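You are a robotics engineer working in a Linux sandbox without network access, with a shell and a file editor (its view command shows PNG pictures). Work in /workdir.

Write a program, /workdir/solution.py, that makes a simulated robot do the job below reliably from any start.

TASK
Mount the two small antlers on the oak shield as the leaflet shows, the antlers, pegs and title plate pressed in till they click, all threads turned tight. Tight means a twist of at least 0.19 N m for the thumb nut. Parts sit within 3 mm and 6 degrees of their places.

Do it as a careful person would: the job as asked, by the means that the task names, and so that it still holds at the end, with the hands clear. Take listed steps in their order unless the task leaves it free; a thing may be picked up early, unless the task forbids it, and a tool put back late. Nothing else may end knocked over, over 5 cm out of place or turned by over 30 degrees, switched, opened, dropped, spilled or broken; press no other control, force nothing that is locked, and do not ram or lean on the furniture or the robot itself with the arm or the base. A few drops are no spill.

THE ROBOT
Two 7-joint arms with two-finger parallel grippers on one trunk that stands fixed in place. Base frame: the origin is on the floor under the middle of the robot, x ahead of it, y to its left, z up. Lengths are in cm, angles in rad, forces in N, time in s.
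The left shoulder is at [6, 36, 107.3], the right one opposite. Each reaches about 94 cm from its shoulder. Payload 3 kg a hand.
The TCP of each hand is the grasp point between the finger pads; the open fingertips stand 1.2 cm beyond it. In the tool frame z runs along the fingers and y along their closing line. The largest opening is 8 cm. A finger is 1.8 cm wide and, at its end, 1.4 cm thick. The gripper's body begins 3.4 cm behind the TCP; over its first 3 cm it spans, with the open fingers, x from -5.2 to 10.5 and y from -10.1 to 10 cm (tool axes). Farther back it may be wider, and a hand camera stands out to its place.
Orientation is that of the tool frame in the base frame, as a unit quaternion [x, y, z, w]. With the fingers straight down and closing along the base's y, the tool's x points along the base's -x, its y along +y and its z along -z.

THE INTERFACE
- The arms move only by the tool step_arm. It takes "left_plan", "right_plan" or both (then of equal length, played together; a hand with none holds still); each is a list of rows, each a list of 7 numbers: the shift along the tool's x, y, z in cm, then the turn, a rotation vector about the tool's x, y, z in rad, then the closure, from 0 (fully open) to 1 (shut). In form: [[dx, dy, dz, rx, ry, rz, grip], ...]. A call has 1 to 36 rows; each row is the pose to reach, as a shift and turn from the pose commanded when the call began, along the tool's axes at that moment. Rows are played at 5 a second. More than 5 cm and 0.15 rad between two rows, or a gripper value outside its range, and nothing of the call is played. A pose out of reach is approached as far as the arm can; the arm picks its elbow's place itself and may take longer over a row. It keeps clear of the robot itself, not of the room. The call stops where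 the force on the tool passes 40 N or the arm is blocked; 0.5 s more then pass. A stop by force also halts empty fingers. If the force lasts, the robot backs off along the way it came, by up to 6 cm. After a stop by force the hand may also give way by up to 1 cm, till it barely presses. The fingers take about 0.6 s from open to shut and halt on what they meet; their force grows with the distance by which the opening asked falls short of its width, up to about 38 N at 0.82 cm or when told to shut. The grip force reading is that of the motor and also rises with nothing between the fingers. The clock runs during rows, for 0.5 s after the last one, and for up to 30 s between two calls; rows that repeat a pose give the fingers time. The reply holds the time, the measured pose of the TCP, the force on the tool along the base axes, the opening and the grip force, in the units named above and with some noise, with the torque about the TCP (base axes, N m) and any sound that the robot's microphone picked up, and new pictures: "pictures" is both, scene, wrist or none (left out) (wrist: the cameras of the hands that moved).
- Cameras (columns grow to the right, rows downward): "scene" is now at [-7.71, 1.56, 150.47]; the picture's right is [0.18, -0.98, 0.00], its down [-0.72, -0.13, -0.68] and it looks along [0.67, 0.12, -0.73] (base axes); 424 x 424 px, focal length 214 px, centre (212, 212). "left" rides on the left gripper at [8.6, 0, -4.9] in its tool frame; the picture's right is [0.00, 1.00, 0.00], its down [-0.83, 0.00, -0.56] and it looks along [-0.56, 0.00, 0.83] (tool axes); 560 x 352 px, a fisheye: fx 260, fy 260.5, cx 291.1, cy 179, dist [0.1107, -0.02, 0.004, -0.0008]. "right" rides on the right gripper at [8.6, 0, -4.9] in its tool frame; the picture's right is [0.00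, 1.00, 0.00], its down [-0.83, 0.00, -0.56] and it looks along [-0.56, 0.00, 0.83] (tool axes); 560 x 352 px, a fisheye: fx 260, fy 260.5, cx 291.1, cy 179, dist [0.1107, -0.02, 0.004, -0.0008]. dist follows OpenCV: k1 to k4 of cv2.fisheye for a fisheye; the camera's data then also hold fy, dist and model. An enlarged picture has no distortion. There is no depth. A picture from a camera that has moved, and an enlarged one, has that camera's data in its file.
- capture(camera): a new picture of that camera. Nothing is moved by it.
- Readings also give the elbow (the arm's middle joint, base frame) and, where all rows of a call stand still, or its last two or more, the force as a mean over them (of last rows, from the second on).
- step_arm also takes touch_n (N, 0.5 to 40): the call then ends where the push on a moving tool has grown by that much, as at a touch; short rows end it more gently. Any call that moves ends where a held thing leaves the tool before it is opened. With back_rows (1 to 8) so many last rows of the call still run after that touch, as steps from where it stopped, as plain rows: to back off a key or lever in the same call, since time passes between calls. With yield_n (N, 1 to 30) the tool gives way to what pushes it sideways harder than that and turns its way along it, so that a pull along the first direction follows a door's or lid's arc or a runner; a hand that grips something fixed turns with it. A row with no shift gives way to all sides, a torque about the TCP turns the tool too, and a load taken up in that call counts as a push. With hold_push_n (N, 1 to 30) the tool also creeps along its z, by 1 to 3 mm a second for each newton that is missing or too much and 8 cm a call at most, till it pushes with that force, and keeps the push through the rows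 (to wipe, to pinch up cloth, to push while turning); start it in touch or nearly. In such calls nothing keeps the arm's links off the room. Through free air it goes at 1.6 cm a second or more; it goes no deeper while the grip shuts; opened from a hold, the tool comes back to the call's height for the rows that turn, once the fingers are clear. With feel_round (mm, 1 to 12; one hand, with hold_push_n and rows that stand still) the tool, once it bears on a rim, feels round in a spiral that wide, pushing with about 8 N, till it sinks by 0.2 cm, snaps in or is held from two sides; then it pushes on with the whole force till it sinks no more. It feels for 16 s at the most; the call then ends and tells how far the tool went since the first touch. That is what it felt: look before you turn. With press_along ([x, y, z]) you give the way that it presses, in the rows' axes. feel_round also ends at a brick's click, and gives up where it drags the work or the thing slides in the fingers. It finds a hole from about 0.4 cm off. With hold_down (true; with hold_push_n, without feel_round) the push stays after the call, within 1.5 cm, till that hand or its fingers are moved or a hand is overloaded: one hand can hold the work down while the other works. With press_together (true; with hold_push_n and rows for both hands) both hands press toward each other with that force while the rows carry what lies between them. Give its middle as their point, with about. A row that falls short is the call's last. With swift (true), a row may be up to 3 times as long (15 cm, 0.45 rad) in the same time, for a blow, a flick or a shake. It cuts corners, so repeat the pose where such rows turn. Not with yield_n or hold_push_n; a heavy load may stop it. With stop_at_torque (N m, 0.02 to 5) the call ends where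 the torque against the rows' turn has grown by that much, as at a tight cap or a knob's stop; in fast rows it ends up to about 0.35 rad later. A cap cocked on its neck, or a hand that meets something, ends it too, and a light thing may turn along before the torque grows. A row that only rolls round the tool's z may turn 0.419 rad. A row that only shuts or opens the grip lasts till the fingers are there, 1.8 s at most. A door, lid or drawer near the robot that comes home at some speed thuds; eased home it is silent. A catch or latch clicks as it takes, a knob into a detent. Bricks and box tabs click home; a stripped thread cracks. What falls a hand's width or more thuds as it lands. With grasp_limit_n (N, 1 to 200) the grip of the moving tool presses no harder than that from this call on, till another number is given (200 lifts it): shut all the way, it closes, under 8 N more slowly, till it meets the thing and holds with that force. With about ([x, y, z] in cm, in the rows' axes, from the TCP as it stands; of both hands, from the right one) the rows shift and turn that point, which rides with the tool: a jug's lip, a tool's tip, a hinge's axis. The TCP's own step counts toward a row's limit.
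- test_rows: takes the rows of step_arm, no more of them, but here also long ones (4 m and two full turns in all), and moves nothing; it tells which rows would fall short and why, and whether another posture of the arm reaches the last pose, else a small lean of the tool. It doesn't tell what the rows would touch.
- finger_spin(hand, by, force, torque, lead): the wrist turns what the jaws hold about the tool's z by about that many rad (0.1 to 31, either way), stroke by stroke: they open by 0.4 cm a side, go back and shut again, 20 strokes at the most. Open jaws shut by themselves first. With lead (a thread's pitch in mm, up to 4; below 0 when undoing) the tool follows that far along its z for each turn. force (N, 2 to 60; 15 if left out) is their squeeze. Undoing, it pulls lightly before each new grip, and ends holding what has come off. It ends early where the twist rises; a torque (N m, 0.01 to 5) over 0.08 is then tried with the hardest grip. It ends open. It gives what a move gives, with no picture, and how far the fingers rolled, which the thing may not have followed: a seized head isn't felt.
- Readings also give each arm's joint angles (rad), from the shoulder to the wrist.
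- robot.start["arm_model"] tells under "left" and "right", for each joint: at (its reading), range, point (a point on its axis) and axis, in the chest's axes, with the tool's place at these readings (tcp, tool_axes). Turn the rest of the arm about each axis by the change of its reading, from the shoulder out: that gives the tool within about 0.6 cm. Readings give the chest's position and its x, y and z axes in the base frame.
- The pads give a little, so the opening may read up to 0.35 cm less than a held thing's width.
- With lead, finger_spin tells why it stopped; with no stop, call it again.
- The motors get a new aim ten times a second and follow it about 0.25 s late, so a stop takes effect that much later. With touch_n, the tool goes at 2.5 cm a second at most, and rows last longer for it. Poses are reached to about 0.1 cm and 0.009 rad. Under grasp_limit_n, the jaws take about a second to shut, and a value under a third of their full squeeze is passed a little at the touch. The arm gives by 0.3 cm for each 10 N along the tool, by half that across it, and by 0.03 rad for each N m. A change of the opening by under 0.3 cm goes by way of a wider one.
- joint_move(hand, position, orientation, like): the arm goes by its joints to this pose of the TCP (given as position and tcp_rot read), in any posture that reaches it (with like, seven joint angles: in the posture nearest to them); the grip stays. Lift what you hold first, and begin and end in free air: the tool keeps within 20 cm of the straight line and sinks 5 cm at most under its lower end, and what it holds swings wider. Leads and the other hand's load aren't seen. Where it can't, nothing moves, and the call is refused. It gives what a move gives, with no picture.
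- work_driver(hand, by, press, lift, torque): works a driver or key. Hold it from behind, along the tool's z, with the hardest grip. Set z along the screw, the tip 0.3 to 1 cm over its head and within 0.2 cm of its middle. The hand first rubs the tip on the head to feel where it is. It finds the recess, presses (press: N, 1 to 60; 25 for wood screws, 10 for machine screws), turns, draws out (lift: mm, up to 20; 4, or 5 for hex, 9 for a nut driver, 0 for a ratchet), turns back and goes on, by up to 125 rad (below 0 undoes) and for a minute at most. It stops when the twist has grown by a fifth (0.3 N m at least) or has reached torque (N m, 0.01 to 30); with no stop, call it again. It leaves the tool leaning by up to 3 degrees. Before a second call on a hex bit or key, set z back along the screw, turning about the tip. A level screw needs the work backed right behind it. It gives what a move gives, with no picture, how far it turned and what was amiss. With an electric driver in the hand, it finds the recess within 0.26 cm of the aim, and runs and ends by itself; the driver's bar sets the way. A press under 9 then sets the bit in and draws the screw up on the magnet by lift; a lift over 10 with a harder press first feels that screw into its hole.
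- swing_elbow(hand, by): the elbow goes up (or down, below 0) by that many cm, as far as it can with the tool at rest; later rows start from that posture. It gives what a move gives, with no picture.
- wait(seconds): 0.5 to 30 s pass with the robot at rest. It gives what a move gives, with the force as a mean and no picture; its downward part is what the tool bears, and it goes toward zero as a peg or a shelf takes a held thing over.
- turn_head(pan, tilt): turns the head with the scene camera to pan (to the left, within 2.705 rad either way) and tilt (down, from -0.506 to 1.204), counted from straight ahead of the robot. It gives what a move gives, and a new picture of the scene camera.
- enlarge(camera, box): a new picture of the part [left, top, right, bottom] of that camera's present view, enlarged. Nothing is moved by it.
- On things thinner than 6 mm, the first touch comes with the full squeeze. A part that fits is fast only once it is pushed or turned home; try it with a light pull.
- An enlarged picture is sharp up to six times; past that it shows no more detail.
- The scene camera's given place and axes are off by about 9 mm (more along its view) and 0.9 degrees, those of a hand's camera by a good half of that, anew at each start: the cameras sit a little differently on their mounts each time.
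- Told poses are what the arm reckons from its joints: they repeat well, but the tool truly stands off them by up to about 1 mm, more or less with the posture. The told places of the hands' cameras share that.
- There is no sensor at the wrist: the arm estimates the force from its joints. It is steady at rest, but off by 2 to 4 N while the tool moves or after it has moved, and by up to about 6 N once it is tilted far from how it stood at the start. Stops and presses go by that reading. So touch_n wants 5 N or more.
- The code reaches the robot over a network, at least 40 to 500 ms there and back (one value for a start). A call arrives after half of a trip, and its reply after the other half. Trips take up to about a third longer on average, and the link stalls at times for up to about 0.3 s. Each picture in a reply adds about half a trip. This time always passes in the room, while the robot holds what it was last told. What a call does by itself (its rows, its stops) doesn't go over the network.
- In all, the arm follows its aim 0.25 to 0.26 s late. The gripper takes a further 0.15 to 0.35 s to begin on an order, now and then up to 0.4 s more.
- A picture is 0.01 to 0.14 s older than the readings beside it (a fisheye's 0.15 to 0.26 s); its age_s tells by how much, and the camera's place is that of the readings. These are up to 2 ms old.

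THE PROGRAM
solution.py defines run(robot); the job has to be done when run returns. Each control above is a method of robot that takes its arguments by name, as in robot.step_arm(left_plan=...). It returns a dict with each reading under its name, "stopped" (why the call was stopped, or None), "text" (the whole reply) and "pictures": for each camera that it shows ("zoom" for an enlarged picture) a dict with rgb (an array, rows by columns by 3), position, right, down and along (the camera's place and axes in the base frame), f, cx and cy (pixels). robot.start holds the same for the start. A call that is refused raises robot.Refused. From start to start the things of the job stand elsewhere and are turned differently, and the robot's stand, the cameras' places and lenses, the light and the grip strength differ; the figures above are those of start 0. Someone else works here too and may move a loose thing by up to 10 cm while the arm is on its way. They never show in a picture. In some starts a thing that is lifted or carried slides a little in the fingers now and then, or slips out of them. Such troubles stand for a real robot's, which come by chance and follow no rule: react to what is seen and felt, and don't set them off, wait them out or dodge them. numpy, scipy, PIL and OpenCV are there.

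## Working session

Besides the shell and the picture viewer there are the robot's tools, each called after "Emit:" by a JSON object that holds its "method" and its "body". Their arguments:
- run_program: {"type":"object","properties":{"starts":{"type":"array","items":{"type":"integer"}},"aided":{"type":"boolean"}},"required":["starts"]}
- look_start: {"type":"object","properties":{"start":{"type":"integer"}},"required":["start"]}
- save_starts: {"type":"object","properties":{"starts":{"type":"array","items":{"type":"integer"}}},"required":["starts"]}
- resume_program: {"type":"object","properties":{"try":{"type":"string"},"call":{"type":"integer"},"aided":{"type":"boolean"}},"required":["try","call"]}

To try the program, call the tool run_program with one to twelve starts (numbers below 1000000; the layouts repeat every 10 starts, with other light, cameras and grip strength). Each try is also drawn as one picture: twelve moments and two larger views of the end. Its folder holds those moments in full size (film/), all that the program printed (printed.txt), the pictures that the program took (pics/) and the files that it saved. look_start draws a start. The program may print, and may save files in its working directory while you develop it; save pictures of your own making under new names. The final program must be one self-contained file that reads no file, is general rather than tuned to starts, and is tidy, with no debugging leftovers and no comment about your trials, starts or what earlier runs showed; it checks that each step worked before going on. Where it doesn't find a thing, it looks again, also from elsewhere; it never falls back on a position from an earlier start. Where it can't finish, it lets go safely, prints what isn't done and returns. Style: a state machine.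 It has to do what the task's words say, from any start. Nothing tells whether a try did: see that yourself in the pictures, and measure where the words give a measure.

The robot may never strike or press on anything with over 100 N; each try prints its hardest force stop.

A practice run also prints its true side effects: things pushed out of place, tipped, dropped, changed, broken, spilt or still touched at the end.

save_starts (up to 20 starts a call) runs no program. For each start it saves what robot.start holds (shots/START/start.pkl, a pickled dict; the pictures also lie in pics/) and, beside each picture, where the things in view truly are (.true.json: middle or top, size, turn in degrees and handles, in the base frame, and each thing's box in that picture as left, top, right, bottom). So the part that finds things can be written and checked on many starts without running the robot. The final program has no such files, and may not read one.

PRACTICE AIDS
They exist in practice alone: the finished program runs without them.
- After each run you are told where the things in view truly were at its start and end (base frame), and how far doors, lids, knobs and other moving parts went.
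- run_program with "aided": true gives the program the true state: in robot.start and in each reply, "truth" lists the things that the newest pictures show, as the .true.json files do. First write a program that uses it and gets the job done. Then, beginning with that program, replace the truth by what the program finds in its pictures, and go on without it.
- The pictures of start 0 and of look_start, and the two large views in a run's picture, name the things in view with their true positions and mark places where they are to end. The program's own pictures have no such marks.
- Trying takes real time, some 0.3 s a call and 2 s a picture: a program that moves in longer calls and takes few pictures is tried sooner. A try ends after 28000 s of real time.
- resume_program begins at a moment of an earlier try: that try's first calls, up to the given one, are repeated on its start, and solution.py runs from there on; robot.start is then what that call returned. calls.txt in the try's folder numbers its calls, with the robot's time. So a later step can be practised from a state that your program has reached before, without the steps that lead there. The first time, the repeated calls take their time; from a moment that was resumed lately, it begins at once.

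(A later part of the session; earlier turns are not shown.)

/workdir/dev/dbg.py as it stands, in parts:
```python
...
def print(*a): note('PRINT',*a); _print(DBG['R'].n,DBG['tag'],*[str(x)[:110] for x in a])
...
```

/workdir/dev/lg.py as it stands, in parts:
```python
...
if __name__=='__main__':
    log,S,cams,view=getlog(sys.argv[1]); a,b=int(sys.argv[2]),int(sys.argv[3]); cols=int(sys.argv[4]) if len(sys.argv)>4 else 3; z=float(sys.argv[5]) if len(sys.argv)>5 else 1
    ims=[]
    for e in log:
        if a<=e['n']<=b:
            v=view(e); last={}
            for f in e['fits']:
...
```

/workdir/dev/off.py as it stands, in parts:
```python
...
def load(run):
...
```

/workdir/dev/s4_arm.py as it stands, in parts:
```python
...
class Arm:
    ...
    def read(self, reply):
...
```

```bash
cd /workdir/runs; echo; awk '$1>=560 && $1<=613' 032_start53/joints.txt | cut -c1-150 | tail -22; awk '$1>=520 && $1<=613' 032_start53/trace.txt | grep "==\|plan\|PRINT" | cut -c1-170; echo; awk '$1>=670 && $1<=696' 032_start51/joints.txt | cut -c1-150 | tail -12; echo;  awk '$1>=497 && $1<=510' 032_start50/joints.txt | cut -c1-150; awk '$1>=500 && $1<=510' 032_start50/trace.txt | grep -v multi | cut -c1-250
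```

```text
586 peg.pick step_arm l [ 0.6   1.06 -0.39  1.32  0.34  0.9   1.51] [74.98 14.88 75.47]
587 peg.set_down step_arm l [ 0.31  0.65  0.02  1.77 -0.04  0.8  -0.65] [67.04 14.99 83.04]
588 peg.set_down step_arm l [-0.08  0.67  0.43  2.   -0.38  0.65 -2.52] [60.05 15.27 77.74]
590 peg.set_down step_arm l [-0.05  0.7   0.4   1.98 -0.36  0.66 -2.55] [59.94 15.17 76.41]
591 peg.set_down step_arm l [-0.05  0.7   0.4   1.98 -0.36  0.66 -2.55] [59.92 15.13 76.3 ]
592 peg.set_down step_arm l [-0.04  0.72  0.4   1.97 -0.37  0.65 -2.55] [59.98 15.21 75.61]
593 peg.set_down step_arm l [-0.04  0.72  0.4   1.97 -0.37  0.65 -2.55] [59.98 15.21 75.61]
594 peg.set_down step_arm l [-0.11  0.56  0.48  1.97 -0.29  0.81 -2.6 ] [61.16 15.19 84.55]
596 peg.pick step_arm l [ 0.59  0.38 -0.2   2.3  -2.28  0.26 -0.48] [53.75 15.08 82.33]
597 peg.pick step_arm l [ 0.47 -0.43 -0.35  2.81 -0.33  0.57 -0.47] [45.12 30.06 98.13]
598 peg.pick step_arm l [ 0.28 -0.56 -0.28  2.7  -0.17  0.99  0.14] [ 42.05  35.92 103.24]
599 peg.pick step_arm l [ 0.43  0.07 -0.25  2.57 -1.54  0.08 -0.55] [50.48 20.94 89.72]
600 peg.pick step_arm l [ 0.56  0.37 -0.17  2.31 -2.27  0.28 -0.48] [53.8  15.   82.45]
602 peg.pick step_arm l [ 0.49  0.55 -0.12  2.15 -2.37  0.28 -0.4 ] [57.4  15.19 78.15]
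604 peg.pick step_arm l [ 0.47  0.65 -0.12  2.05 -2.36  0.27 -0.41] [59.55 15.06 75.53]
606 peg.pick step_arm l [ 0.47  0.65 -0.12  2.05 -2.36  0.27 -0.41] [59.54 15.06 75.51]
607 peg.insert step_arm l [-1.    0.74  0.97  2.15 -2.46  0.09  1.21] [62.36 27.66 88.  ]
608 peg.insert step_arm l [-1.11  1.05  0.99  2.11 -2.51  0.17  1.34] [62.77 29.6  82.12]
609 peg.insert step_arm l [-2.13  0.92  2.2   2.65 -0.74  1.24  0.61] [ 41.94  36.   103.31]
611 peg.insert step_arm l [-1.22  1.19  1.06  2.15 -2.35  0.27  1.04] [62.84 29.62 82.28]
612 peg.insert step_arm l [-2.15  0.88  2.23  2.65 -0.71  1.22  0.58] [ 41.99  35.99 103.29]
613 peg.set_down step_arm l [-1.52  1.22  1.05  2.3  -2.26  0.21  0.74] [57.51 37.77 81.87]
 520 PRINT insert: INJECTED drop 7 at [71. 15. 82.]
 520 == peg.recover tries 1 t 1423.3
 522 == peg.choose tries 1 t 1427.4
 536    plan left 6.4 w 2.35 at [73.76 10.06 74.95] G [0.1 0.  5. ] [-1.  0. -0.]  spot [65.1  15.2  74.81] 49.3 s
 536 == peg.pick tries 1 t None
 543 == peg.choose tries 2 t 1490.3
 557    plan left 6.7 w 2.35 at [73.77 10.03 74.95] G [0.4 0.  5. ] [-1.  0. -0.]  spot [62.6  15.2  74.81] 47.1 s
 557 == peg.pick tries 2 t None
 565 == peg.choose tries 3 t 1550.1
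 579    plan left 6.4 w 2.35 at [73.78 10.05 74.99] G [0.1 0.  5. ] [-1.  0. -0.]  spot [65.1  15.2  74.81] 49.9 s
 579 == peg.pick tries 3 t None
 586 == peg.set_down tries 3 t 1609.3
 595 == peg.choose tries 4 t None
 595    plan left 3.1 w 2.35 at [64.84 15.15 74.82] G [-0.28  0.    5.28] [ 0.71  0.   -0.71]  spot None 1.1 s
 595 == peg.pick tries 4 t None
 606 == peg.insert tries 4 t 1655.5
 609 PRINT insert: it found no way there; nothing moved
 609 == peg.recover tries 5 t 1667.7
 609 == peg.go_on tries 5 t 1667.7
 610    plan left 1.6 w 2.35 at [38.22 36.01 99.4 ] G [-0.21 -0.    5.43] [ 0.71 -0.   -0.7 ]  spot None 1.5 s
 610 == peg.insert tries 5 t None
 612 PRINT insert: it found no way there; nothing moved
 612 == peg.recover tries 6 t 1675.7
 612 == peg.set_down tries 6 t 1675.7

679 block.insert step_arm l [-0.48  0.29  0.92  2.06 -0.29  0.93  0.59] [59.36 13.96 98.78]
681 block.insert step_arm l [-0.83  0.08  0.84  2.23 -0.08  0.86  0.06] [59.22 36.01 98.87]
683 block.insert step_arm l [-1.04  0.23  0.68  2.06 -0.18  0.92 -0.27] [59.39 58.04 98.8 ]
685 block.insert step_arm l [-1.13  0.55  0.93  1.9  -0.75  0.62 -2.18] [71.84 55.15 99.07]
686 block.insert step_arm l [-1.11  0.68  0.96  1.81 -1.01  0.58 -2.77] [75.71 54.35 99.17]
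688 block.insert step_arm l [-0.96  0.62  1.03  1.93 -1.01  0.52 -2.5 ] [74.96 36.02 99.31]
690 block.insert step_arm l [-0.64  0.72  1.    1.8  -1.01  0.57 -2.26] [75.77 17.62 99.18]
692 block.insert step_arm l [-2.19  0.46  2.29  2.55 -0.45  0.83 -0.35] [ 50.08  31.66 102.32]
693 block.insert step_arm l [-2.37  0.72  2.4   2.68 -0.52  1.1   0.42] [ 42.02  36.06 103.18]
694 block.recover step_arm l [-2.14 -0.47  2.37  1.97  0.43  0.86  1.02] [64.36 19.09 92.86]
695 block.recover step_arm l [-2.34  0.73  2.38  2.68 -0.55  1.1   0.45] [ 42.04  35.83 103.16]
696 block.recover step_arm l [-2.13 -0.47  2.37  1.98  0.43  0.86  1.01] [64.26 18.97 92.9 ]

497 forked.choose step_arm l [-0.08  1.07 -0.21  1.08  0.31  0.41  0.42] [91.06 54.89 89.44]
498 forked.choose step_arm l [ 0.08  1.1  -0.41  1.08  0.56  0.44  1.41] [91.52 52.13 89.39]
500 forked.drag step_arm l [ 0.08  1.1  -0.41  1.08  0.56  0.44  1.41] [91.52 52.14 89.4 ]
501 forked.drag step_arm l [-0.18  1.11 -0.13  1.09 -0.16  0.22 -0.44] [91.5  57.93 88.81]
502 forked.drag step_arm l [-0.37  1.47  0.02  0.66 -0.86  0.18 -2.2 ] [91.27 63.81 80.24]
503 forked.drag step_arm l [-0.36  1.62  0.07  0.44 -0.74  0.25 -2.37] [91.35 63.81 78.56]
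504 forked.drag step_arm l [-0.36  1.72  0.14  0.28 -0.72  0.3  -2.46] [91.05 63.7  78.2 ]
505 forked.drag step_arm l [-0.37  1.72  0.26  0.27 -0.87  0.33 -2.44] [91.26 63.67 78.98]
506 forked.choose step_arm l [-0.37  1.73  0.29  0.24 -0.85  0.35 -2.48] [91.42 63.82 79.99]
507 forked.recover step_arm l [-0.37  1.73  0.29  0.24 -0.85  0.35 -2.48] [91.43 63.79 79.96]
508 forked.recover step_arm l [-0.37  1.73  0.29  0.23 -0.85  0.35 -2.49] [91.42 63.82 80.06]
509 forked.choose step_arm l [-0.35  1.72  0.18  0.22 -0.69  0.36 -2.53] [91.69 63.83 81.12]
510 forked.recover step_arm l [-0.35  1.72  0.18  0.22 -0.69  0.36 -2.53] [91.7  63.84 81.17]
 500     l {'grasp_limit_n': 200.0} [91.52 52.14 89.4 ] w 0.0 F [-2.3 -1.1  2.9] Tz 0.01 
 503     l {'touch_n': 5} [91.35 63.81 78.56] w 0.0 F [-2.2  2.1  1.9] Tz -0.06 
 504     l {'hold_push_n': 4.0} [91.05 63.7  78.2 ] w 0.0 F [-2.4  2.   3.5] Tz -0.09 left hand out of reach, approached as far as the arm can: row 6 (row 6: joint 2 at its end (1 is at the shoulder); short by 0.1 cm and 0.0 rad)
 505     l {} [91.26 63.67 78.98] w 0.0 F [-2.   0.4  2.3] Tz -0.14 left hand out of reach, approached as far as the arm can: row 1 (row 1: joint 2 at its end (1 is at the shoulder); short by 1.7 cm and 0.0 rad)
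 505 == forked.choose tries 2 t 1608.2
 506     l {} [91.42 63.82 79.99] w 7.98 F [-2.7  0.6  2.3] Tz 0.03 left hand out of reach, approached as far as the arm can: row 1 (row 1: joint 2 at its end (1 is at the shoulder); short by 3.2 cm and 0.0 rad)
 506 PRINT choose: row 1 steps farther than a row can; nothing moved
 506 == forked.recover tries 3 t 1610.1
 507     l {'grasp_limit_n': 200.0} [91.43 63.79 79.96] w 7.98 F [-1.   0.   1.9] Tz 0.08 
 508     l {} [91.42 63.82 80.06] w 7.98 F [-0.1 -0.5  0.7] Tz 0.12 left hand out of reach, approached as far as the arm can: row 1 (row 1: joint 2 at its end (1 is at the shoulder); short by 1.0 cm and 0.0 rad)
 508 == forked.choose tries 3 t 1613.2
 509     l {} [91.69 63.83 81.12] w 7.98 F [-2.2  1.1  2.6] Tz -0.16 left hand out of reach, approached as far as the arm can: row 1 (row 1: joint 2 at its end (1 is at the shoulder); short by 2.4 cm and 0.0 rad)
 509 PRINT choose: row 1 steps farther than a row can; nothing moved
 509 == forked.recover tries 4 t 1614.6
 510     l {'grasp_limit_n': 200.0} [91.7  63.84 81.17] w 7.98 F [-1.6  0.7  2.6] Tz -0.09 
```

```bash
cd /workdir/runs; awk '$1>=125 && $1<=600' 032_start51/trace.txt | grep "==\|plan\|PRINT" | cut -c1-150 | awk '/==/{printf "%s:%s ",$1,$3; next} {print ""; print}' | sed 's/block\.//g' | head -90
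```

```text
130:insert 
 131 PRINT insert: INJECTED drop 7 at [79. 34. 83.]
131:recover 133:choose 
 148    plan left 11.7 w 5.0 at [78.69 38.3  77.75] G [4.6 0.  1.2] [-0.42  0.    0.91] HAND spot [63.27  8.89 84.4 ] 68.2 s
148:pick 158:hand_over 171:go_on 
 172    plan right 5.3 w 5.0 at [63.84 -7.17 89.81] G [ 0.13 -0.1   1.53] [-0.19  0.01 -0.98]  spot [68.   5.2 74. ] 2.2 s
172:set_down 181:choose 
 196    plan right 10.3 w 5.0 at [68.18  5.08 77.56] G [-4.6  0.   1.2] [-0.26  0.    0.97] HAND spot [ 64.12 -10.02  91.36] 45.5 s
196:pick 207:hand_over 265:go_on 
 266    plan left 0.1 w 5.0 at [64.2   6.08 97.35] G [ 0.07 -0.11  1.91] [-0.05  0.01 -1.  ]  spot None 1.4 s
266:insert 275:release 277:check 
 278 PRINT check: the block is not in its place
278:recover 280:choose 
 298    plan left 0.4 w 5.0 at [81.12 17.88 76.51] G [0.   0.   1.65] [ 0.  0. -1.]  spot None 69.3 s
298:pick 305:insert 
 579 PRINT insert: the block cannot be brought over its place
579:recover 579:go_on 
 580    plan left 0.3 w 5.0 at [72.83 23.11 81.85] G [-0.16 -0.07  1.61] [-0.09 -0.   -1.  ]  spot None 1.1 s
580:insert 
```

View /workdir/runs/032_start51/film.png

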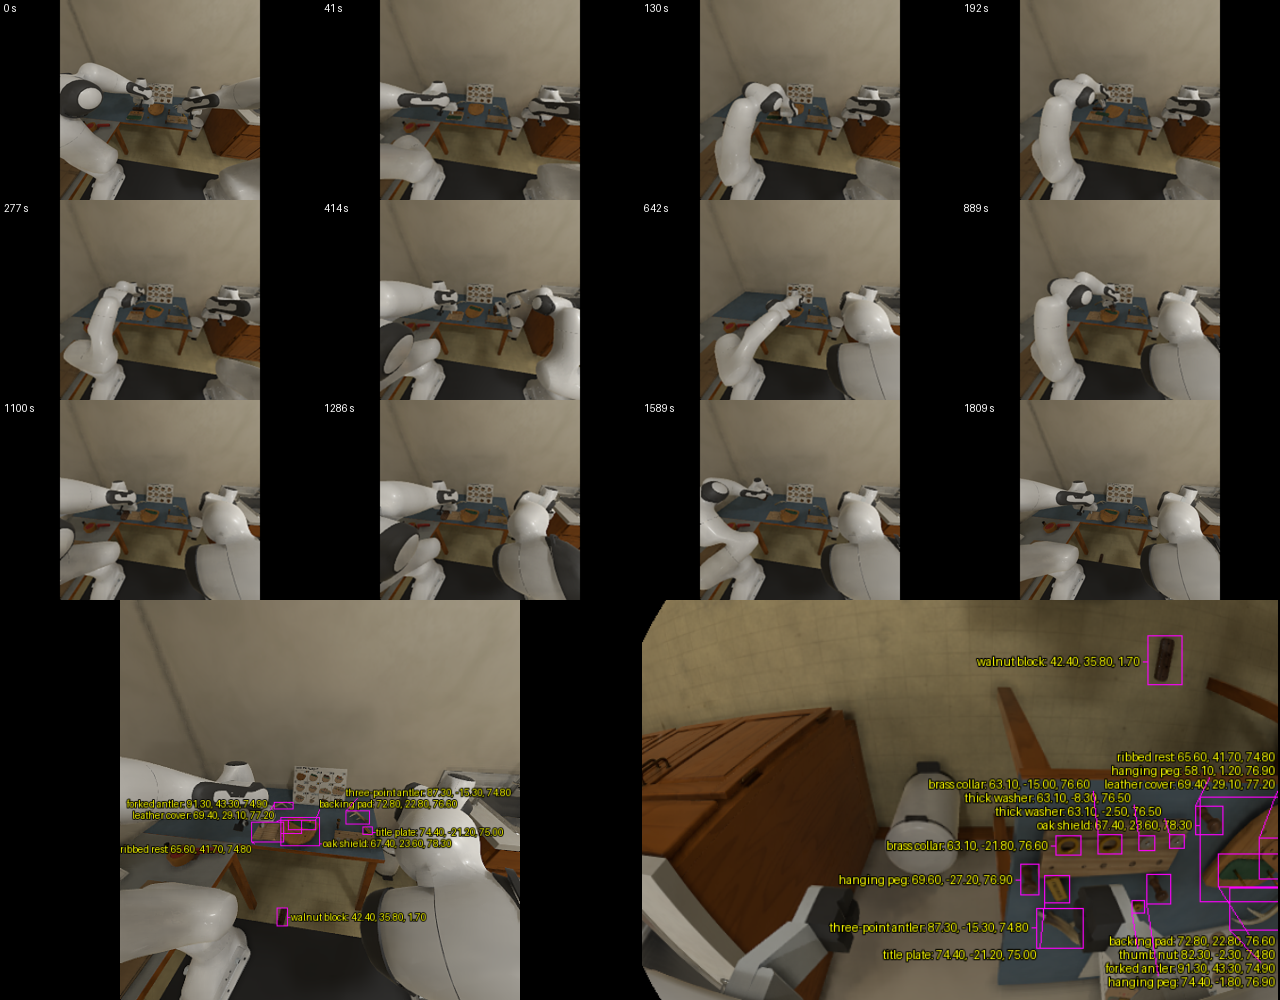

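```bash
cd /workdir/runs; awk '($1>=166 && $1<=182) || ($1>=196 && $1<=210)|| ($1>=255 && $1<=322)' 032_start51/trace.txt | grep -v "multi" | grep -v " {} .*Tz [-0-9.]* $"| cut -c1-210 | head -90; cd ../dev; python3 lg.py 032_start51 165 182 3 0.8; cp ../pics/a.png ../pics/b.png;  python3 lg.py 032_start51 262 312 4 0.7
```

```text
 166     r {'touch_n': 8} [ 65.52 -11.2   91.21] w 6.1 F [-0.4 -0.9  1.6] Tz 0.06 
 167     r {'touch_n': 8} [64.44 -8.43 90.34] w 6.1 F [-0.3  1.   0.6] Tz -0.02 
 168     r {'touch_n': 8} [64.46 -8.54 90.24] w 6.1 F [-0.6  1.4  0.8] Tz -0.08 
 169     r {'grasp_limit_n': 35} [64.46 -8.54 90.24] w 4.98 F [-0.9  1.4  0.7] Tz -0.1 
 170     l {'grasp_limit_n': 200.0} [63.51 -7.62 94.42] w 6.38 F [ 1.2 -1.9  0.8] Tz 0.17 
 171 == block.go_on tries 2 t 409.1
 172       fit block m0.62 s0.73 d [-0.03 -0.18 -0.09] [ 0.8  0.4 -0.5] err [ 0.37 -1.11  0.04] tilt 82.6/98
 172       fit block m0.54 s0.72 d [ 0.03 -0.11  0.07] [1.6 0.3 3.1] err [ 0.43 -1.05  0.2 ] tilt 83.4/98
 172    plan right 5.3 w 5.0 at [63.84 -7.17 89.81] G [ 0.13 -0.1   1.53] [-0.19  0.01 -0.98]  spot [68.   5.2 74. ] 2.2 s
 172 == block.set_down tries 2 t None
 175       fit block m0.71 s0.73 d [-0.09  0.05 -0.01] [ 0.4 -0.2 -0.3] err [-0.04 -0.08  1.18] tilt 0.6/179
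 175       fit washer m0.89 s0.97 d [-0.04 -0.02 -0.  ] [-0.1  0.  -0. ] err [-0.09 -0.03  0.02] tilt 0.1/0
 175       fit peg m0.73 s0.60 d [-0.03 -0.05  0.04] [ 0.   0.4 -0. ] err [-0.03  0.03  0.01] tilt 0.5/0
 175       fit peg m0.95 s0.14 d [-0.   -0.05  0.  ] [ 0.1 -0.1  0. ] err [-0.05 -0.04 -0.01] tilt 0.1/0
 178     r {'touch_n': 5} [67.99  5.33 76.73] w 4.98 F [-0.9 -1.3 -1.6] Tz -0.01 stopped in row 3 (right hand): TOUCH
 179     r {'grasp_limit_n': 200.0} [68.02  5.23 76.73] w 6.38 F [-1.1 -1.2 -1.3] Tz -0.02 
 181       fit block m0.48 s1.00 d [ 0.02 -0.03  0.  ] [ 0.3 -0.1  0.3] err [-0.08  0.07  0.08] tilt 0.3/180
 181       fit block m0.48 s1.00 d [ 0.02 -0.03  0.  ] [ 0.3 -0.1  0.3] err [-0.08  0.07  0.08] tilt 0.3/180
 181 == block.choose tries 3 t None
 196       fit washer m0.98 s0.97 d [ 0.12 -0.06  0.01] [-0.1 -0.   0. ] err [ 0.07 -0.07  0.03] tilt 0.1/0
 196       fit peg m0.84 s1.00 d [ 0.13 -0.15 -0.  ] [0.1 0.  0. ] err [ 0.13 -0.07 -0.03] tilt 0.2/0
 196       fit peg m0.93 s1.00 d [ 0.14 -0.11  0.  ] [-0.1 -0.1  0. ] err [ 0.1  -0.1  -0.01] tilt 0.2/0
 196       fit washer m0.97 s0.97 d [ 0.17 -0.03 -0.  ] [-0.  0. -0.] err [ 0.12 -0.05  0.02] tilt 0.1/0
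 196       fit peg m0.87 s1.00 d [ 0.09 -0.15 -0.  ] [-0.3 -0.   0. ] err [ 0.09 -0.07 -0.03] tilt 0.2/0
 196       fit peg m0.84 s1.00 d [ 0.1  -0.08  0.  ] [-0.  -0.2 -0. ] err [ 0.05 -0.07 -0.01] tilt 0.2/0
 196       fit washer m1.00 s0.98 d [ 0.15 -0.03  0.  ] [0.  0.1 0. ] err [ 0.1  -0.05  0.02] tilt 0.1/0
 196       fit peg m0.85 s1.00 d [ 0.15 -0.1  -0.  ] [-0.1 -0.1 -0. ] err [ 0.15 -0.02 -0.03] tilt 0.1/0
 196       fit peg m0.81 s1.00 d [ 0.1  -0.01  0.  ] [-0.1 -0.   0. ] err [ 0.05  0.01 -0.01] tilt 0.1/0
 196    plan right 10.3 w 5.0 at [68.18  5.08 77.56] G [-4.6  0.   1.2] [-0.26  0.    0.97] HAND spot [ 64.12 -10.02  91.36] 45.5 s
 196 == block.pick tries 3 t None
 199       fit block m0.98 s1.00 d [-0.08  0.02  0.01] [-0.  -0.1 -0.1] err [-0.    0.01  0.09] tilt 179.8/180
 200     r {'touch_n': 8} [64.47  6.07 79.91] w 6.08 F [-0.6 -0.7  0.5] Tz -0.18 
 201       fit block m0.97 s0.61 d [-0.02  0.02  0.  ] [0.  0.1 0.3] err [-0.02  0.03  0.1 ] tilt 179.9/180
 202     r {'touch_n': 8} [63.65  6.14 76.42] w 6.08 F [-0.6 -1.   1. ] Tz -0.04 
 203     r {'touch_n': 8} [63.65  6.23 76.4 ] w 6.08 F [-0.7 -1.4 -0.1] Tz -0.06 
 204       fit block m0.94 s0.50 d [-0.06 -0.01  0.01] [ 0.1  0.3 -0.2] err [-0.08  0.02  0.11] tilt 179.8/180
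 205     r {'touch_n': 8} [63.53  6.33 76.51] w 6.08 F [-0.7 -1.5  1. ] Tz -0.1 
 206     r {'touch_n': 8} [63.58  6.21 76.51] w 6.08 F [-1.1 -0.6  0.1] Tz -0.08 
 207     r {'grasp_limit_n': 35} [63.56  6.18 76.48] w 4.98 F [-1.9 -0.1  0. ] Tz -0.17 
 207 == block.hand_over tries 3 t 498.8
 209       fit block m0.91 s0.50 d [ 0.02 -0.02  0.03] [ 0.1 -0.2  0.2] err [-0.09 -0.03  0.09] tilt 179.8/180
 259       fit block m0.88 s0.49 d [-0.05 -0.01  0.04] [-0.3  0.4 -0.1] err [-0.12 -0.19 -0.07] tilt 85.6/86
 261     l {'touch_n': 8} [66.45 10.3  98.02] w 6.08 F [-1.8 -1.5  0.1] Tz 0.23 
 262     l {'touch_n': 8} [65.01  7.78 97.58] w 6.08 F [-0.3 -2.6 -0.1] Tz 0.02 
 263     l {'grasp_limit_n': 35} [65.    7.79 97.59] w 4.99 F [-0.3 -2.6 -0.3] Tz -0.01 
 264     r {'grasp_limit_n': 200.0} [63.03  8.22 93.38] w 6.38 F [0.9 0.5 2.3] Tz 0.03 
 265 == block.go_on tries 4 t 533.1
 266       fit block m0.68 s0.64 d [ 0.17  0.11 -0.02] [ 0.9 -1.4 -1.6] err [ 0.   -0.06 -0.06] tilt 84.1/86
 266       fit block m0.81 s0.67 d [ 0.23  0.24 -0.02] [-0.5 -0.7 -0.9] err [ 0.06  0.08 -0.06] tilt 85.7/86
 266    plan left 0.1 w 5.0 at [64.2   6.08 97.35] G [ 0.07 -0.11  1.91] [-0.05  0.01 -1.  ]  spot None 1.4 s
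 266 == block.insert tries 4 t None
 269       fit block m0.93 s0.60 d [-0.09 -0.14  0.06] [-1.7  0.1  0.3] err [ 0.11 -0.05  0.1 ] tilt 1.8/2
 269       fit shield m0.96 s0.54 d [ 0.01 -0.03 -0.01] [-0.  -0.1  0.4] err [ 0.1   0.01 -0.01] tilt 0.1/0
 272     l {'touch_n': 6} [81.06 17.93 82.66] w 4.98 F [ 0.3 -0.3 -1.7] Tz -0.02 stopped in row 5 (left hand): TOUCH
 273     l {'hold_push_n': 8.0, 'feel_round': 3.0} [81.06 17.93 78.29] w 4.98 F [-1.  -0.6  0.6] Tz -0.03 the left tool went since the first touch: [-0.03, 0.03, -4.12] | stopped in row 3 (left hand): it sank a
 274       fit block m0.91 s0.47 d [0.02 0.02 0.03] [-1.9  0.6  0.5] err [ 0.11 -0.05  0.1 ] tilt 0.2/0
 274       fit shield m0.86 s0.44 d [ 0.01 -0.03 -0.01] [ 0.  -0.1  0.2] err [ 0.12 -0.03 -0.01] tilt 0.1/0
 275       fit block m0.93 s0.46 d [0. 0. 0.] [-0.  -0.1  0.1] err [ 0.12 -0.05  0.1 ] tilt 0.2/0
 275       fit shield m0.86 s0.44 d [-0.02 -0.01 -0.01] [ 0.  -0.1  0. ] err [ 0.11 -0.03 -0.01] tilt 0.1/0
 275 == block.release tries 4 t None
 276     l {'grasp_limit_n': 200.0} [81.07 17.93 78.29] w 6.38 F [-0.2  1.2  0.6] Tz 0.0 
 277 == block.check tries 4 t 556.7
 278       fit shield m0.99 s0.75 d [-0.01  0.03 -0.  ] [-0.  -0.1 -0.3] err [ 0.1  -0.01 -0.  ] tilt 0.1/0
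 278       fit block m0.88 s0.66 d [-0.01  0.04 -0.02] [-0.2 -0.  -0.3] err [ 0.1  -0.06  0.05] tilt 0.2/0
 278       fit block m0.93 s0.66 d [-0.    0.08 -2.19] [ 0.2  0.2 -0.3] err [ 0.1  -0.02  0.14] tilt 0.3/0
 278 PRINT check: the block is not in its place
 278 == block.recover tries 5 t None
 279     l {'grasp_limit_n': 200.0} [80.8  16.91 87.21] w 7.77 F [-0.4 -0.6  0.5] Tz -0.07 
 280 == block.choose tries 5 t 561.1
 298       fit block m0.95 s0.77 d [-0.04  0.02  0.01] [0.1 0.1 0. ] err [ 0.11 -0.02  0.09] tilt 0.1/0
 298    plan left 0.4 w 5.0 at [81.12 17.88 76.51] G [0.   0.   1.65] [ 0.  0. -1.]  spot None 69.3 s
 298 == block.pick tries 5 t None
 300       fit block m0.88 s0.67 d [-0.01  0.    0.  ] [-0.2  0.1  0.1] err [ 0.11 -0.01  0.09] tilt 0.1/0
 301     l {'touch_n': 8} [81.11 17.86 81.58] w 6.08 F [-0.8  0.1 -0.4] Tz 0.13 
 302       fit block m0.93 s0.67 d [ 0.02 -0.    0.  ] [ 0.  -0.1  0.1] err [ 0.13 -0.02  0.09] tilt 0.1/0
 303     l {'touch_n': 8} [81.13 17.82 78.1 ] w 6.08 F [-0.6  0.   1. ] Tz 0.04 
 304       fit block m0.92 s0.45 d [-0.03  0.05  0.  ] [-0.2 -0.1  0. ] err [0.1  0.03 0.1 ] tilt 0.3/0
 305     l {'grasp_limit_n': 35} [81.13 17.83 78.09] w 4.98 F [-0.6  0.8  0.5] Tz 0.04 
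 305 == block.insert tries 5 t 642.1
 308       fit block m0.84 s0.63 d [ 0.08 -0.02 -0.06] [ 0.1  0.  -0.1] err [ 0.09 -0.07  0.01] tilt 0.1/0
 308       fit shield m0.94 s0.43 d [ 0.1   0.03 -0.01] [-0.  -0.1  0.3] err [ 0.11  0.03 -0.01] tilt 0.1/0
 311     l {'touch_n': 6} [81.21 17.92 82.55] w 4.98 F [-0.9  0.2 -1. ] Tz 0.1 stopped in row 6 (left hand): TOUCH
 312     l {'hold_push_n': 8.0, 'feel_round': 3.0} [81.27 18.03 81.78] w 4.98 F [-0.5  0.2 -1.1] Tz 0.05 the left tool went since the first touch: [0.03, 0.08, -0.64] | stopped in row 3 (left hand): it sank and
 313       fit block m0.79 s0.63 d [-0.04 -0.04  0.03] [-4.7  1.3  0.1] err [ 0.09 -0.11  0.06] tilt 7.3/8
 313       fit shield m0.91 s0.54 d [-0.11 -0.07 -0.  ] [ 0.  -0.1 -0.5] err [ 0.01 -0.04 -0.  ] tilt 0.1/0
 315       fit block m0.83 s0.56 d [0.04 0.04 0.06] [-0.   0.2  0. ] err [ 0.02 -0.1   0.06] tilt 7.4/8
 315       fit shield m0.34 s0.53 d [0.29 0.09 0.  ] [-0.  -0.   0.2] err [ 0.   -0.06 -0.9 ] tilt 0.0/5
 315       fit shield m0.32 s0.53 d [ 0.26  0.07 -0.  ] [-0.  -0.   0.1] err [-0.02 -0.07 -0.9 ] tilt 0.0/5
```

View /workdir/pics/a.png

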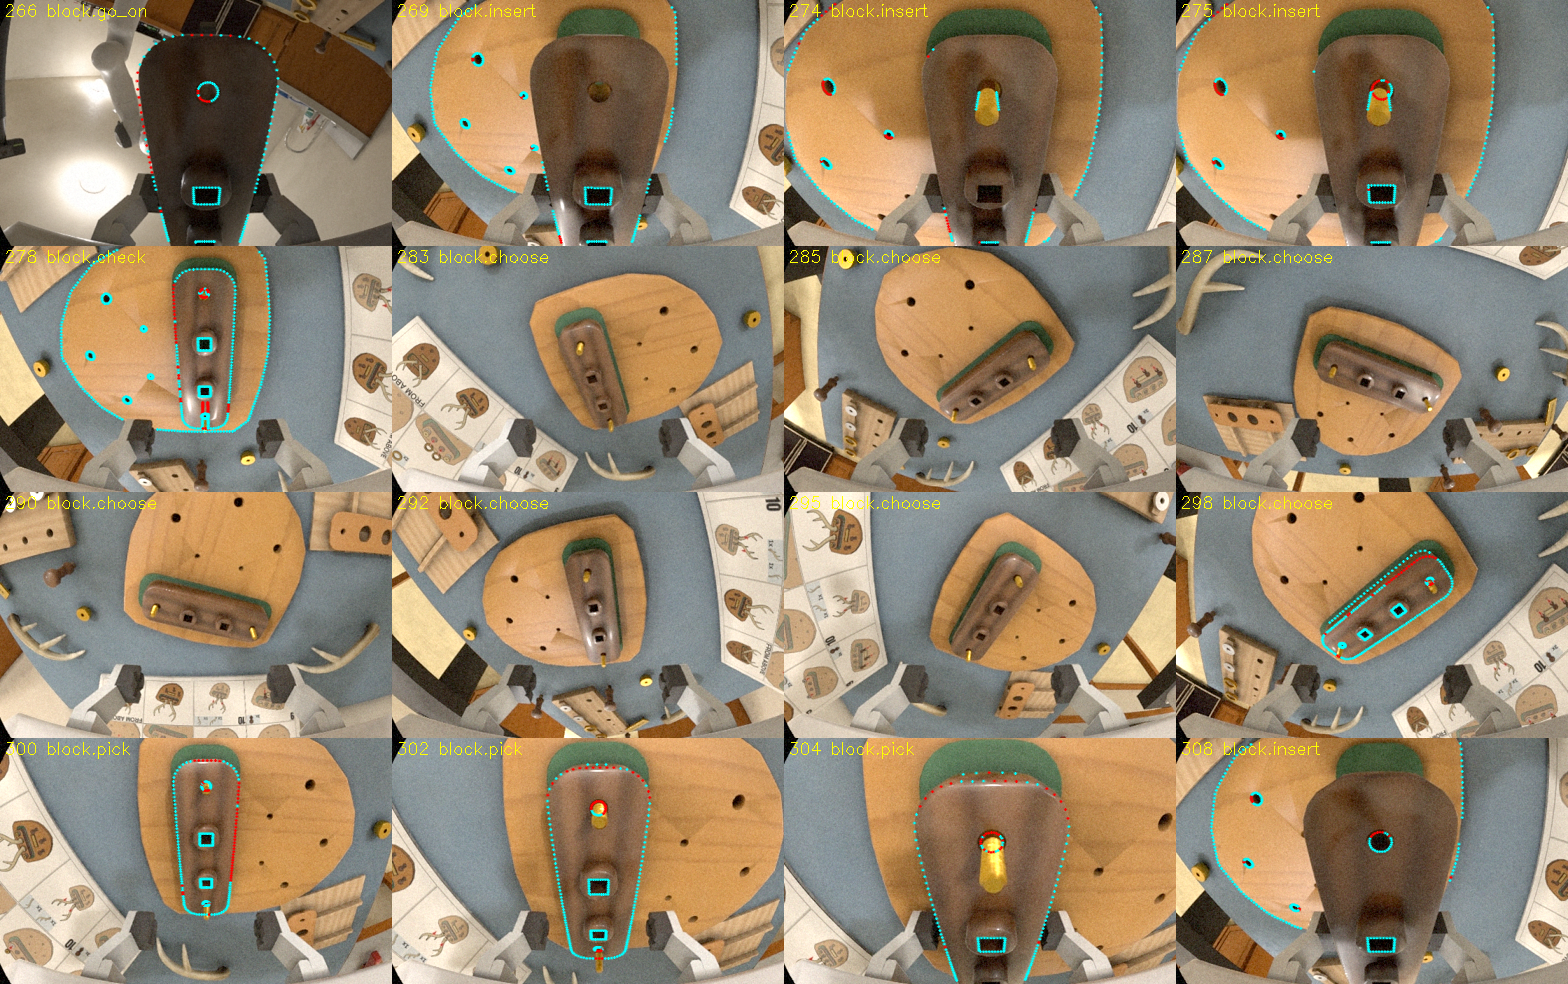

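```bash
cd /workdir/dev; python3 - <<'E'
import pickle
L=pickle.load(open('../runs/032_start51/log.pkl','rb'))
for e in L:
    if e['n'] in (124,128,135,137,139,146,151,155,181,278,308,313):
        print(e['n'],e['tag'],[(t['name'][:8],t['centre'],t['yaw'],t['tilt']) for t in e['truth'] if t['name'] in('walnut block','oak shield')])
E
cd ../runs; awk '($1>=133 && $1<=165)' 032_start51/trace.txt | grep "multi block\|fit block" | sort -k1,1n -k4,4r | awk '$2=="multi"{if(c[$1]++>5)next}1' | cut -c1-130; grep -h "feel_round" 03[12]*/trace.txt 027*/trace.txt | wc -l; for r in 03[12]* 027*; do awk -v r=$r '/==/{s=$3} /feel_round/ && s~/^(pad|block|cover)/ {match($0,/first touch: \[[^]]*\]/); a=substr($0,RSTART+13,RLENGTH-13); match($0,/hand\): .*/); print r,$1,s,a,substr($0,RSTART+7,50)}' $r/trace.txt; done
```

```text
124 block.pick [('oak shie', [75.7, 19.4, 77.5], -107.0, 0), ('walnut b', [78.4, 42.3, 75.7], -86.0, 0)]
151 block.pick [('oak shie', [75.7, 19.4, 77.5], -107.0, 0), ('walnut b', [78.6, 38.3, 76.8], -87.0, 7)]
155 block.pick [('oak shie', [75.7, 19.4, 77.5], -107.0, 0), ('walnut b', [78.6, 38.3, 76.8], -87.0, 7)]
181 block.set_down [('oak shie', [75.7, 19.4, 77.5], -107.0, 0), ('walnut b', [68.1, 5.1, 75.7], 166.0, 180)]
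278 block.check [('oak shie', [75.7, 19.4, 77.5], -107.0, 0), ('walnut b', [81.0, 17.9, 78.2], 73.0, 0)]
308 block.insert [('oak shie', [75.8, 19.4, 77.5], -107.0, 0), ('walnut b', [81.1, 17.8, 83.7], -107.0, 0)]
313 block.insert [('oak shie', [75.8, 19.4, 77.5], -107.0, 0), ('walnut b', [81.2, 18.0, 81.9], -106.0, 8)]
 140       multi block m0.91 s1.00 [78.68 38.31 77.45] [ 0.12 -0.01 -0.99] -87
 140       multi block m0.91 s1.00 [78.68 38.31 77.45] [ 0.12 -0.01 -0.99] -87
 140       multi block m0.91 s1.00 [78.68 38.31 77.46] [ 0.12 -0.01 -0.99] -87
 140       multi block m0.91 s1.00 [78.68 38.31 77.46] [ 0.12 -0.01 -0.99] -87
 140       multi block m0.91 s1.00 [78.68 38.31 77.46] [ 0.12 -0.01 -0.99] -87
 140       multi block m0.91 s1.00 [78.68 38.31 77.46] [ 0.12 -0.01 -0.99] -87
 148       multi block m0.93 s1.00 [78.69 38.3  77.46] [ 0.12  0.04 -0.99] -87
 148       multi block m0.93 s1.00 [78.69 38.3  77.46] [ 0.12  0.04 -0.99] -87
 148       multi block m0.93 s1.00 [78.69 38.3  77.46] [ 0.12  0.04 -0.99] -87
 148       multi block m0.93 s1.00 [78.69 38.3  77.47] [ 0.12  0.03 -0.99] -87
 148       multi block m0.93 s1.00 [78.7  38.3  77.46] [ 0.12  0.05 -0.99] -87
 148       multi block m0.93 s1.00 [78.7  38.3  77.47] [ 0.12  0.04 -0.99] -87
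 151       fit block m1.00 s0.62 d [ 0.    0.02 -0.  ] [ 0.1 -0.   0. ] err [ 0.05 -0.2  -0.82] tilt 172.6/7
 153       fit block m0.96 s0.62 d [-0.01  0.13 -0.01] [ 0.  -0.1 -0.1] err [ 0.04 -0.07 -0.83] tilt 172.7/7
 155       fit block m0.82 s0.60 d [-0.04  0.14 -0.02] [0.3 0.  0.4] err [ 0.    0.07 -0.83] tilt 172.9/7
 160       fit block m0.91 s0.59 d [ 0.05 -0.07 -0.2 ] [-1.7  0.1 -0. ] err [ 0.01 -0.04 -0.96] tilt 171.2/7
 164       fit block m0.99 s0.60 d [-0.05  0.02 -0.02] [0.6 0.2 0.4] err [ 0.43 -0.93  0.04] tilt 81.8/98
84
032_start51 273 block.insert [-0.03, 0.03, -4.12] it sank and bears again, or is held from two sides
032_start51 312 block.insert [0.03, 0.08, -0.64] it sank and bears again, or is held from two sides
032_start52 82 pad.insert [-0.04, 0.18, -3.36] it sank and bears again, or is held from two sides
027_start33 103 block.insert [-0.1, 0.29, -4.53] it sank and bears again, or is held from two sides
```

```bash
cd /workdir/runs; awk '$1>=508' 032_start52/trace.txt | grep "==\|plan\|PRINT" | cut -c1-150 | awk '/==/{printf "%s:%s ",$1,$3; next} {print ""; print}' | sed 's/forked\.//g; s/three-\.//g' | cut -c1-150| head -110; awk '($1>=140 && $1<=148)' 032_start51/trace.txt | grep "multi block" | awk '{print $1,$4,$(NF-1)}' | sort | uniq -c | sort -k2,2n -k3,3r | head -30 | tr '\n' ';'
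```

```text
509:insert 
 510 PRINT insert: INJECTED drop 8 at [84. 53. 85.]
510:recover 512:choose 
 540    plan left 14.8 w 2.08 at [85.21 57.31 75.62] G [-0.38  1.3   3.11] [-0.84 -0.39  0.38] HAND spot [67.19 -4.62 87.23] 112.7 s
540:pick 547:hand_over 
 554 PRINT hand_over: the other hand cannot get at the forked antler
554:recover 554:go_on 
 555    plan left 10.9 w 2.08 at [67.13 -4.73 91.53] G [-0.3   1.43  3.04] [-0.81 -0.38  0.44] HAND spot [66.64 -4.42 87.73] 21.5 s
555:hand_over 
 561 PRINT hand_over: the other hand cannot get at the forked antler
561:recover 561:set_down 569:choose 
 569    plan right 11.3 w 2.15 at [75.65  0.28 75.67] G [-0.37  0.63  2.58] [-0.67 -0.73  0.1 ] HAND spot [ 62.57 -10.11  83.41] 13.1 s
569:pick 581:hand_over 
 594 PRINT hand_over: the other hand cannot get at the forked antler
594:recover 594:go_on 
 595    plan right 10.9 w 2.15 at [59.94  8.34 90.12] G [-0.38  0.86  2.46] [-0.62 -0.76  0.16] HAND spot [ 62.35 -10.28  83.93] 14.3 s
595:hand_over 
 635 PRINT hand_over: the other hand cannot get at the forked antler
635:recover 635:set_down 643:choose 
 643    plan right 11.3 w 2.15 at [75.67  0.1  75.66] G [-0.37  0.63  2.58] [-0.67 -0.73  0.1 ] HAND spot [ 62.57 -10.11  83.41] 12.4 s
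643:pick 650:hand_over 
 663 PRINT hand_over: the other hand cannot get at the forked antler
663:recover 663:go_on 
 664    plan right 10.9 w 2.15 at [59.98  8.33 90.12] G [-0.37  0.97  2.48] [-0.59 -0.78  0.18] HAND spot [ 63.2  -10.04  82.85] 12.8 s
664:hand_over 733:go_on 
 734    plan left 4.4 w 1.94 at [60.49  7.6  91.44] G [-2.49  2.77  4.59] [ 0.39  0.47 -0.8 ]  spot [80.5  50.2  75.74] 4.8 s
734:set_down 745:choose 
 759    plan left 12.0 w 2.15 at [83.36 50.67 75.58] G [-0.35  0.61  2.56] [-0.85 -0.47  0.25] HAND spot [66.67 -4.64 87.61] 89.6 s
759:pick 767:hand_over 779:go_on 
 780    plan right 5.8 w 1.94 at [66.58 -4.99 91.6 ] G [-2.47  2.29  4.75] [ 0.26  0.63 -0.73]  spot [75.5   5.2  75.74] 4.6 s
780:set_down 791:choose 
 791    plan left 2.0 w 2.12 at [75.41  5.2  75.81] G [-0.71  0.59  3.48] [ 0.13  0.35 -0.93]  spot None 0.9 s
791:pick 799:insert 805:push_home 806:release 808:check 809:done 809:choose 
 809    plan right 4.0 w 2.15 at [ 82.71 -11.64  75.73] G [0.44 0.49 2.65] [-0.04  0.73 -0.69]  spot [78.   -9.8  75.74] 1.4 s
809:pick 818:set_down 826:choose 
 826    plan left 1.8 w 2.12 at [77.99 -9.91 75.72] G [0.69 0.55 3.47] [-0.08  0.42 -0.9 ]  spot None 0.7 s
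826:pick 834:insert 
 846 PRINT insert: as it is held, the three-point antler does not go to its place
846:recover 846:go_on 
 847    plan left 6.5 w 2.12 at [76.71 22.92 82.84] G [ 0.05 -0.07  3.38] [ 0.4   0.74 -0.54]  spot [80.5  42.7  75.74] 7.4 s
847:set_down 
 848 PRINT set_down: stopped in row 3 (left hand): the held thing left the tool; the commanded pose is now the measured one
848:recover 850:choose 
 865    plan left 5.7 w 2.15 at [74.75 24.38 81.03] G [0.36 0.18 2.98] [ 0.13  0.69 -0.71]  spot None 69.8 s
865:pick 872:insert 
 885 PRINT insert: the three-point antler is not in the hand as it was
885:recover 885:set_down 
 886 PRINT set_down: stopped in row 12 (left hand): the held thing left the tool; the commanded pose is now the measured one
886:recover 888:choose 
 963    plan left 6.1 w 2.15 at [74.47 35.11 77.64] G [0.64 0.29 2.8 ] [-0.51  0.67 -0.54]  spot [78.   47.7  75.74] 225.1 s
963:pick 972:set_down 
 973 PRINT set_down: stopped in row 7 (left hand): the held thing left the tool; the commanded pose is now the measured one
973:recover 975:choose 
1086    plan left 12.6 w 2.15 at [76.66 43.98 75.82] G [0.65 1.   2.16] [-0.33 -0.68  0.65]  spot [75.5   0.2  77.59] 326.3 s
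1086:pick 1095:set_down 1104:choose 
1118    plan right 8.5 w 0.96 at [76.41 -0.28 78.15] G [ 0.25 -0.   -1.53] [-0.5   0.    0.87] HAND spot [63.23 -8.29 86.84] 62.4 s
1118:pick 1127:hand_over 1157:go_on 
1158 PRINT go_on: as it is held, the three-point antler gets no nearer to its place
1158:recover 1158:set_down 1168:choose 
1183    plan left 11.7 w 2.15 at [79.4  54.29 75.64] G [0.15 0.83 2.63] [ 0.72 -0.69 -0.1 ] HAND spot [60.5  -8.68 85.14] 75.4 s
1183:pick 1190:hand_over 1203:go_on 
1204    plan right 3.9 w 1.94 at [61.27  9.41 87.46] G [2.93 2.44 5.07] [-0.36  0.75 -0.55]  spot [ 75.5  -12.3   75.74] 1.7 s
1204:set_down 1213:choose 
1213    plan left 2.1 w 2.12 at [ 75.31 -12.35  75.76] G [0.71 0.59 3.48] [-0.13  0.35 -0.93]  spot None 0.8 s
1213:pick 1221:insert 1227:push_home 1228:release 1230:check 1231:done 1231:end.choose 1231:end.finish 
1231 PRINT all parts are mounted
     10 140 m0.91 -0.99];      2 140 m0.71 -1.];      1 140 m0.70 ];      1 140 m0.69 ];      2 140 m0.68 -0.18];      1 140 m0.60 -0.19];      1 140 m0.60 -0.21];      1 140 m0.59 ];      8 140 m0.58 ];      2 140 m0.57 ];      5 140 m0.56 ];      1 140 m0.54 -0.24];      1 140 m0.54 -0.99];      1 140 m0.54 0.13];      1 140 m0.53 -0.18];      1 140 m0.53 -0.98];      1 140 m0.53 -0.99];      1 140 m0.53 0.11];      1 140 m0.52 -0.12];      1 140 m0.52 -0.24];      1 140 m0.52 0.12];      1 140 m0.51 -0.13];      1 140 m0.51 -0.99];      1 140 m0.51 0.07];      1 140 m0.51 0.97];      1 140 m0.50 -0.15];      1 140 m0.50 0.28];      1 140 m0.50 0.];      2 140 m0.50 ];      1 140 m0.49 -0.15];
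```

```bash
cd /workdir/dev; sed -i 's/            v=view(e); last={}/            v=view(e); v.load=(); last={}/' lg.py; python3 - <<'E'
import re
s=open('lg.py').read()
s=s.replace("a,b=int(sys.argv[2]),int(sys.argv[3]);","rs=[(int(x),int(y)) for x,y in zip(sys.argv[2].split(','),sys.argv[3].split(','))];").replace("if a<=e['n']<=b:","if any(a<=e['n']<=b for a,b in rs):")
open('lg.py','w').write(s)
E
python3 lg.py 032_start52 545,590,834 561,594,848 4 0.72; cd ../runs;  awk '($1>=545 && $1<=561) || ($1>=581 && $1<=594)' 032_start52/trace.txt | awk '$2=="fit"{if($1==p){if($5>b){b=$5;l=$0};next}; if(l)print l; l=""; print; p=$1; b=$5; next} {if(l)print l; l=""; print}' | cut -c1-200; awk '($1>=834 && $1<=848)' 032_start52/trace.txt | awk '$2=="fit" && $3!="shield"{if($1==p){if($5>b){b=$5;l=$0};next}; if(l)print l; l=""; print; p=$1; b=$5; next} {if(l)print l; l=""; print}' | cut -c1-230
```

```text
 545     l {'touch_n': 8} [88.4  58.68 75.89] w 3.13 F [-1.8 -2.1  4.8] Tz 0.31 
 546       fit forked antler m0.77 s0.92 d [ 0.01 -0.01 -0.  ] [-0.5  0.3  0.1] 
 547     l {'grasp_limit_n': 200} [88.39 58.72 75.92] w 2.18 F [-0.9 -2.   2. ] Tz 0.22 
 547 == forked.hand_over tries 1 t 1656.5
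 549       fit forked antler m0.86 s0.88 d [-0.19  0.01  0.08] [-3.1  0.1 -2.6] 
 554       fit forked antler m0.77 s0.89 d [-0.11  0.34  0.17] [ 5.3  1.6 -0.2] 
 554       fit forked antler m0.82 s0.93 d [ 0.05  0.15 -0.01] [ 2.8 -1.6  2.8] 
 554 PRINT hand_over: the other hand cannot get at the forked antler
 554 == forked.recover tries 3 t None
 554 == forked.go_on tries 3 t None
 555       fit forked antler m0.85 s0.90 d [ 0.11  0.   -0.06] [ 3.  -1.   1.6] 
 555    plan left 10.9 w 2.08 at [67.13 -4.73 91.53] G [-0.3   1.43  3.04] [-0.81 -0.38  0.44] HAND spot [66.64 -4.42 87.73] 21.5 s
 555 == forked.hand_over tries 3 t None
 557       fit forked antler m0.80 s0.90 d [-0.19  0.23  0.31] [ 4.5  2.9 -0. ] 
 557       fit forked antler m0.83 s0.94 d [0.03 0.18 0.01] [ 3.1 -1.4  2.6] 
 561       fit forked antler m0.83 s0.88 d [-0.15  0.3   0.18] [ 5.   2.1 -0.4] 
 561       fit forked antler m0.86 s0.93 d [-0.21  0.48  0.22] [ 2.5  3.2 -5.9] 
 561 PRINT hand_over: the other hand cannot get at the forked antler
 561 == forked.recover tries 5 t None
 561 == forked.set_down tries 5 t None
 581     r {'grasp_limit_n': 200} [77.3  -1.85 75.65] w 2.31 F [-1.   0.7 -1.5] Tz -0.16 
 581 == forked.hand_over tries 6 t 1762.6
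 583       fit forked antler m0.27 s0.26 d [-0.03  0.16  0.2 ] [-2.1  0.3 -0.9] 
 583       fit forked antler m0.85 s0.26 d [-0.18  0.29  0.07] [-0.8  3.5 -4.1] 
 594       fit forked antler m0.87 s0.27 d [-0.01  0.04  0.08] [-0.8  0.4  0.1] 
 594 PRINT hand_over: the other hand cannot get at the forked antler
 594 == forked.recover tries 8 t None
 594 == forked.go_on tries 8 t None
 834     l {'grasp_limit_n': 200} [76.54 -7.58 78.1 ] w 2.18 F [-1.3 -0.7  3.5] Tz 0.21 
 834 == three-.insert tries 1 t 2189.3
 836       fit three-point antler m0.80 s0.58 d [-0.07 -0.1  -0.08] [ 1.7  0.2 -0.6] 
 836       fit three-point antler m0.92 s0.56 d [-0.1  -0.06 -0.15] [ 2.5 -0.  -0.4] 
 836       fit shield m0.92 s0.54 d [ 0.01  0.05 -0.  ] [ 0.  -0.2 -0.2] err [-0.02  0.06 -0.  ] tilt 0.2/0
 839     l {'touch_n': 6} [77.55 22.19 85.44] w 2.18 F [-1.9 -2.9  0.5] Tz 0.15 stopped in row 5 (left hand): TOUCH
 840     l {'hold_push_n': 8.0, 'feel_round': 3.0} [77.9  22.29 84.91] w 2.14 F [-0.7 -3.8  0.4] Tz 0.24 the left tool went since the first touch: [0.31, 0.15, -0.51] | stopped in row 3 (left hand): it sank and bears again, or is 
 841     l {'touch_n': 6} [77.95 22.32 84.81] w 2.14 F [-0.7 -4.   0.6] Tz 0.26 stopped in row 4 (left hand): TOUCH
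 842       fit three-point antler m0.38 s0.56 d [ 0.09  0.03 -0.46] [1.2 4.3 0.5] 
 842       fit three-point antler m0.88 s0.68 d [ 0.33  1.56 -3.2 ] [18.  24.7 13.9] 
 842       fit shield m0.83 s1.00 d [-0.01  0.05 -0.  ] [-0.1 -0.2 -0.1] err [-0.02  0.11 -0.  ] tilt 0.2/0
 844       fit three-point antler m0.90 s0.68 d [ 0.01  0.09 -0.05] [1.4 0.1 0.2] 
 844       fit shield m0.89 s1.00 d [-0.01 -0.02 -0.  ] [-0.  -0.2  0. ] err [-0.02  0.08 -0.  ] tilt 0.2/0
 846       fit three-point antler m0.80 s0.69 d [ 0.07  0.02 -0.4 ] [2.1 2.8 0.6] 
 846       fit three-point antler m0.90 s0.65 d [ 0.11  0.07 -0.44] [3.6 1.9 1.1] 
 846       fit shield m0.94 s0.76 d [-0.09  0.02 -0.  ] [ 0.  -0.1  0.2] err [-0.1  0.1 -0. ] tilt 0.1/0
 846 PRINT insert: as it is held, the three-point antler does not go to its place
 846 == three-.recover tries 2 t None
 846 == three-.go_on tries 2 t None
 847       fit three-point antler m0.84 s0.69 d [ 0.08  0.02 -0.42] [2.5 2.9 0.6] 
 847       fit three-point antler m0.91 s0.65 d [ 0.11  0.07 -0.47] [4.  2.2 1.1] 
 847    plan left 6.5 w 2.12 at [76.71 22.92 82.84] G [ 0.05 -0.07  3.38] [ 0.4   0.74 -0.54]  spot [80.5  42.7  75.74] 7.4 s
 847 == three-.set_down tries 2 t None
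 848     l {} [76.84 22.7  88.42] w 0.0 F [ 0.4 -3.   0.9] Tz 0.42 stopped in row 3 (left hand): the held thing left the tool; cp is now the measured one
 848 PRINT set_down: stopped in row 3 (left hand): the held thing left the tool; the commanded pose is now the measured one
 848 == three-.recover tries 3 t 2235.1
```

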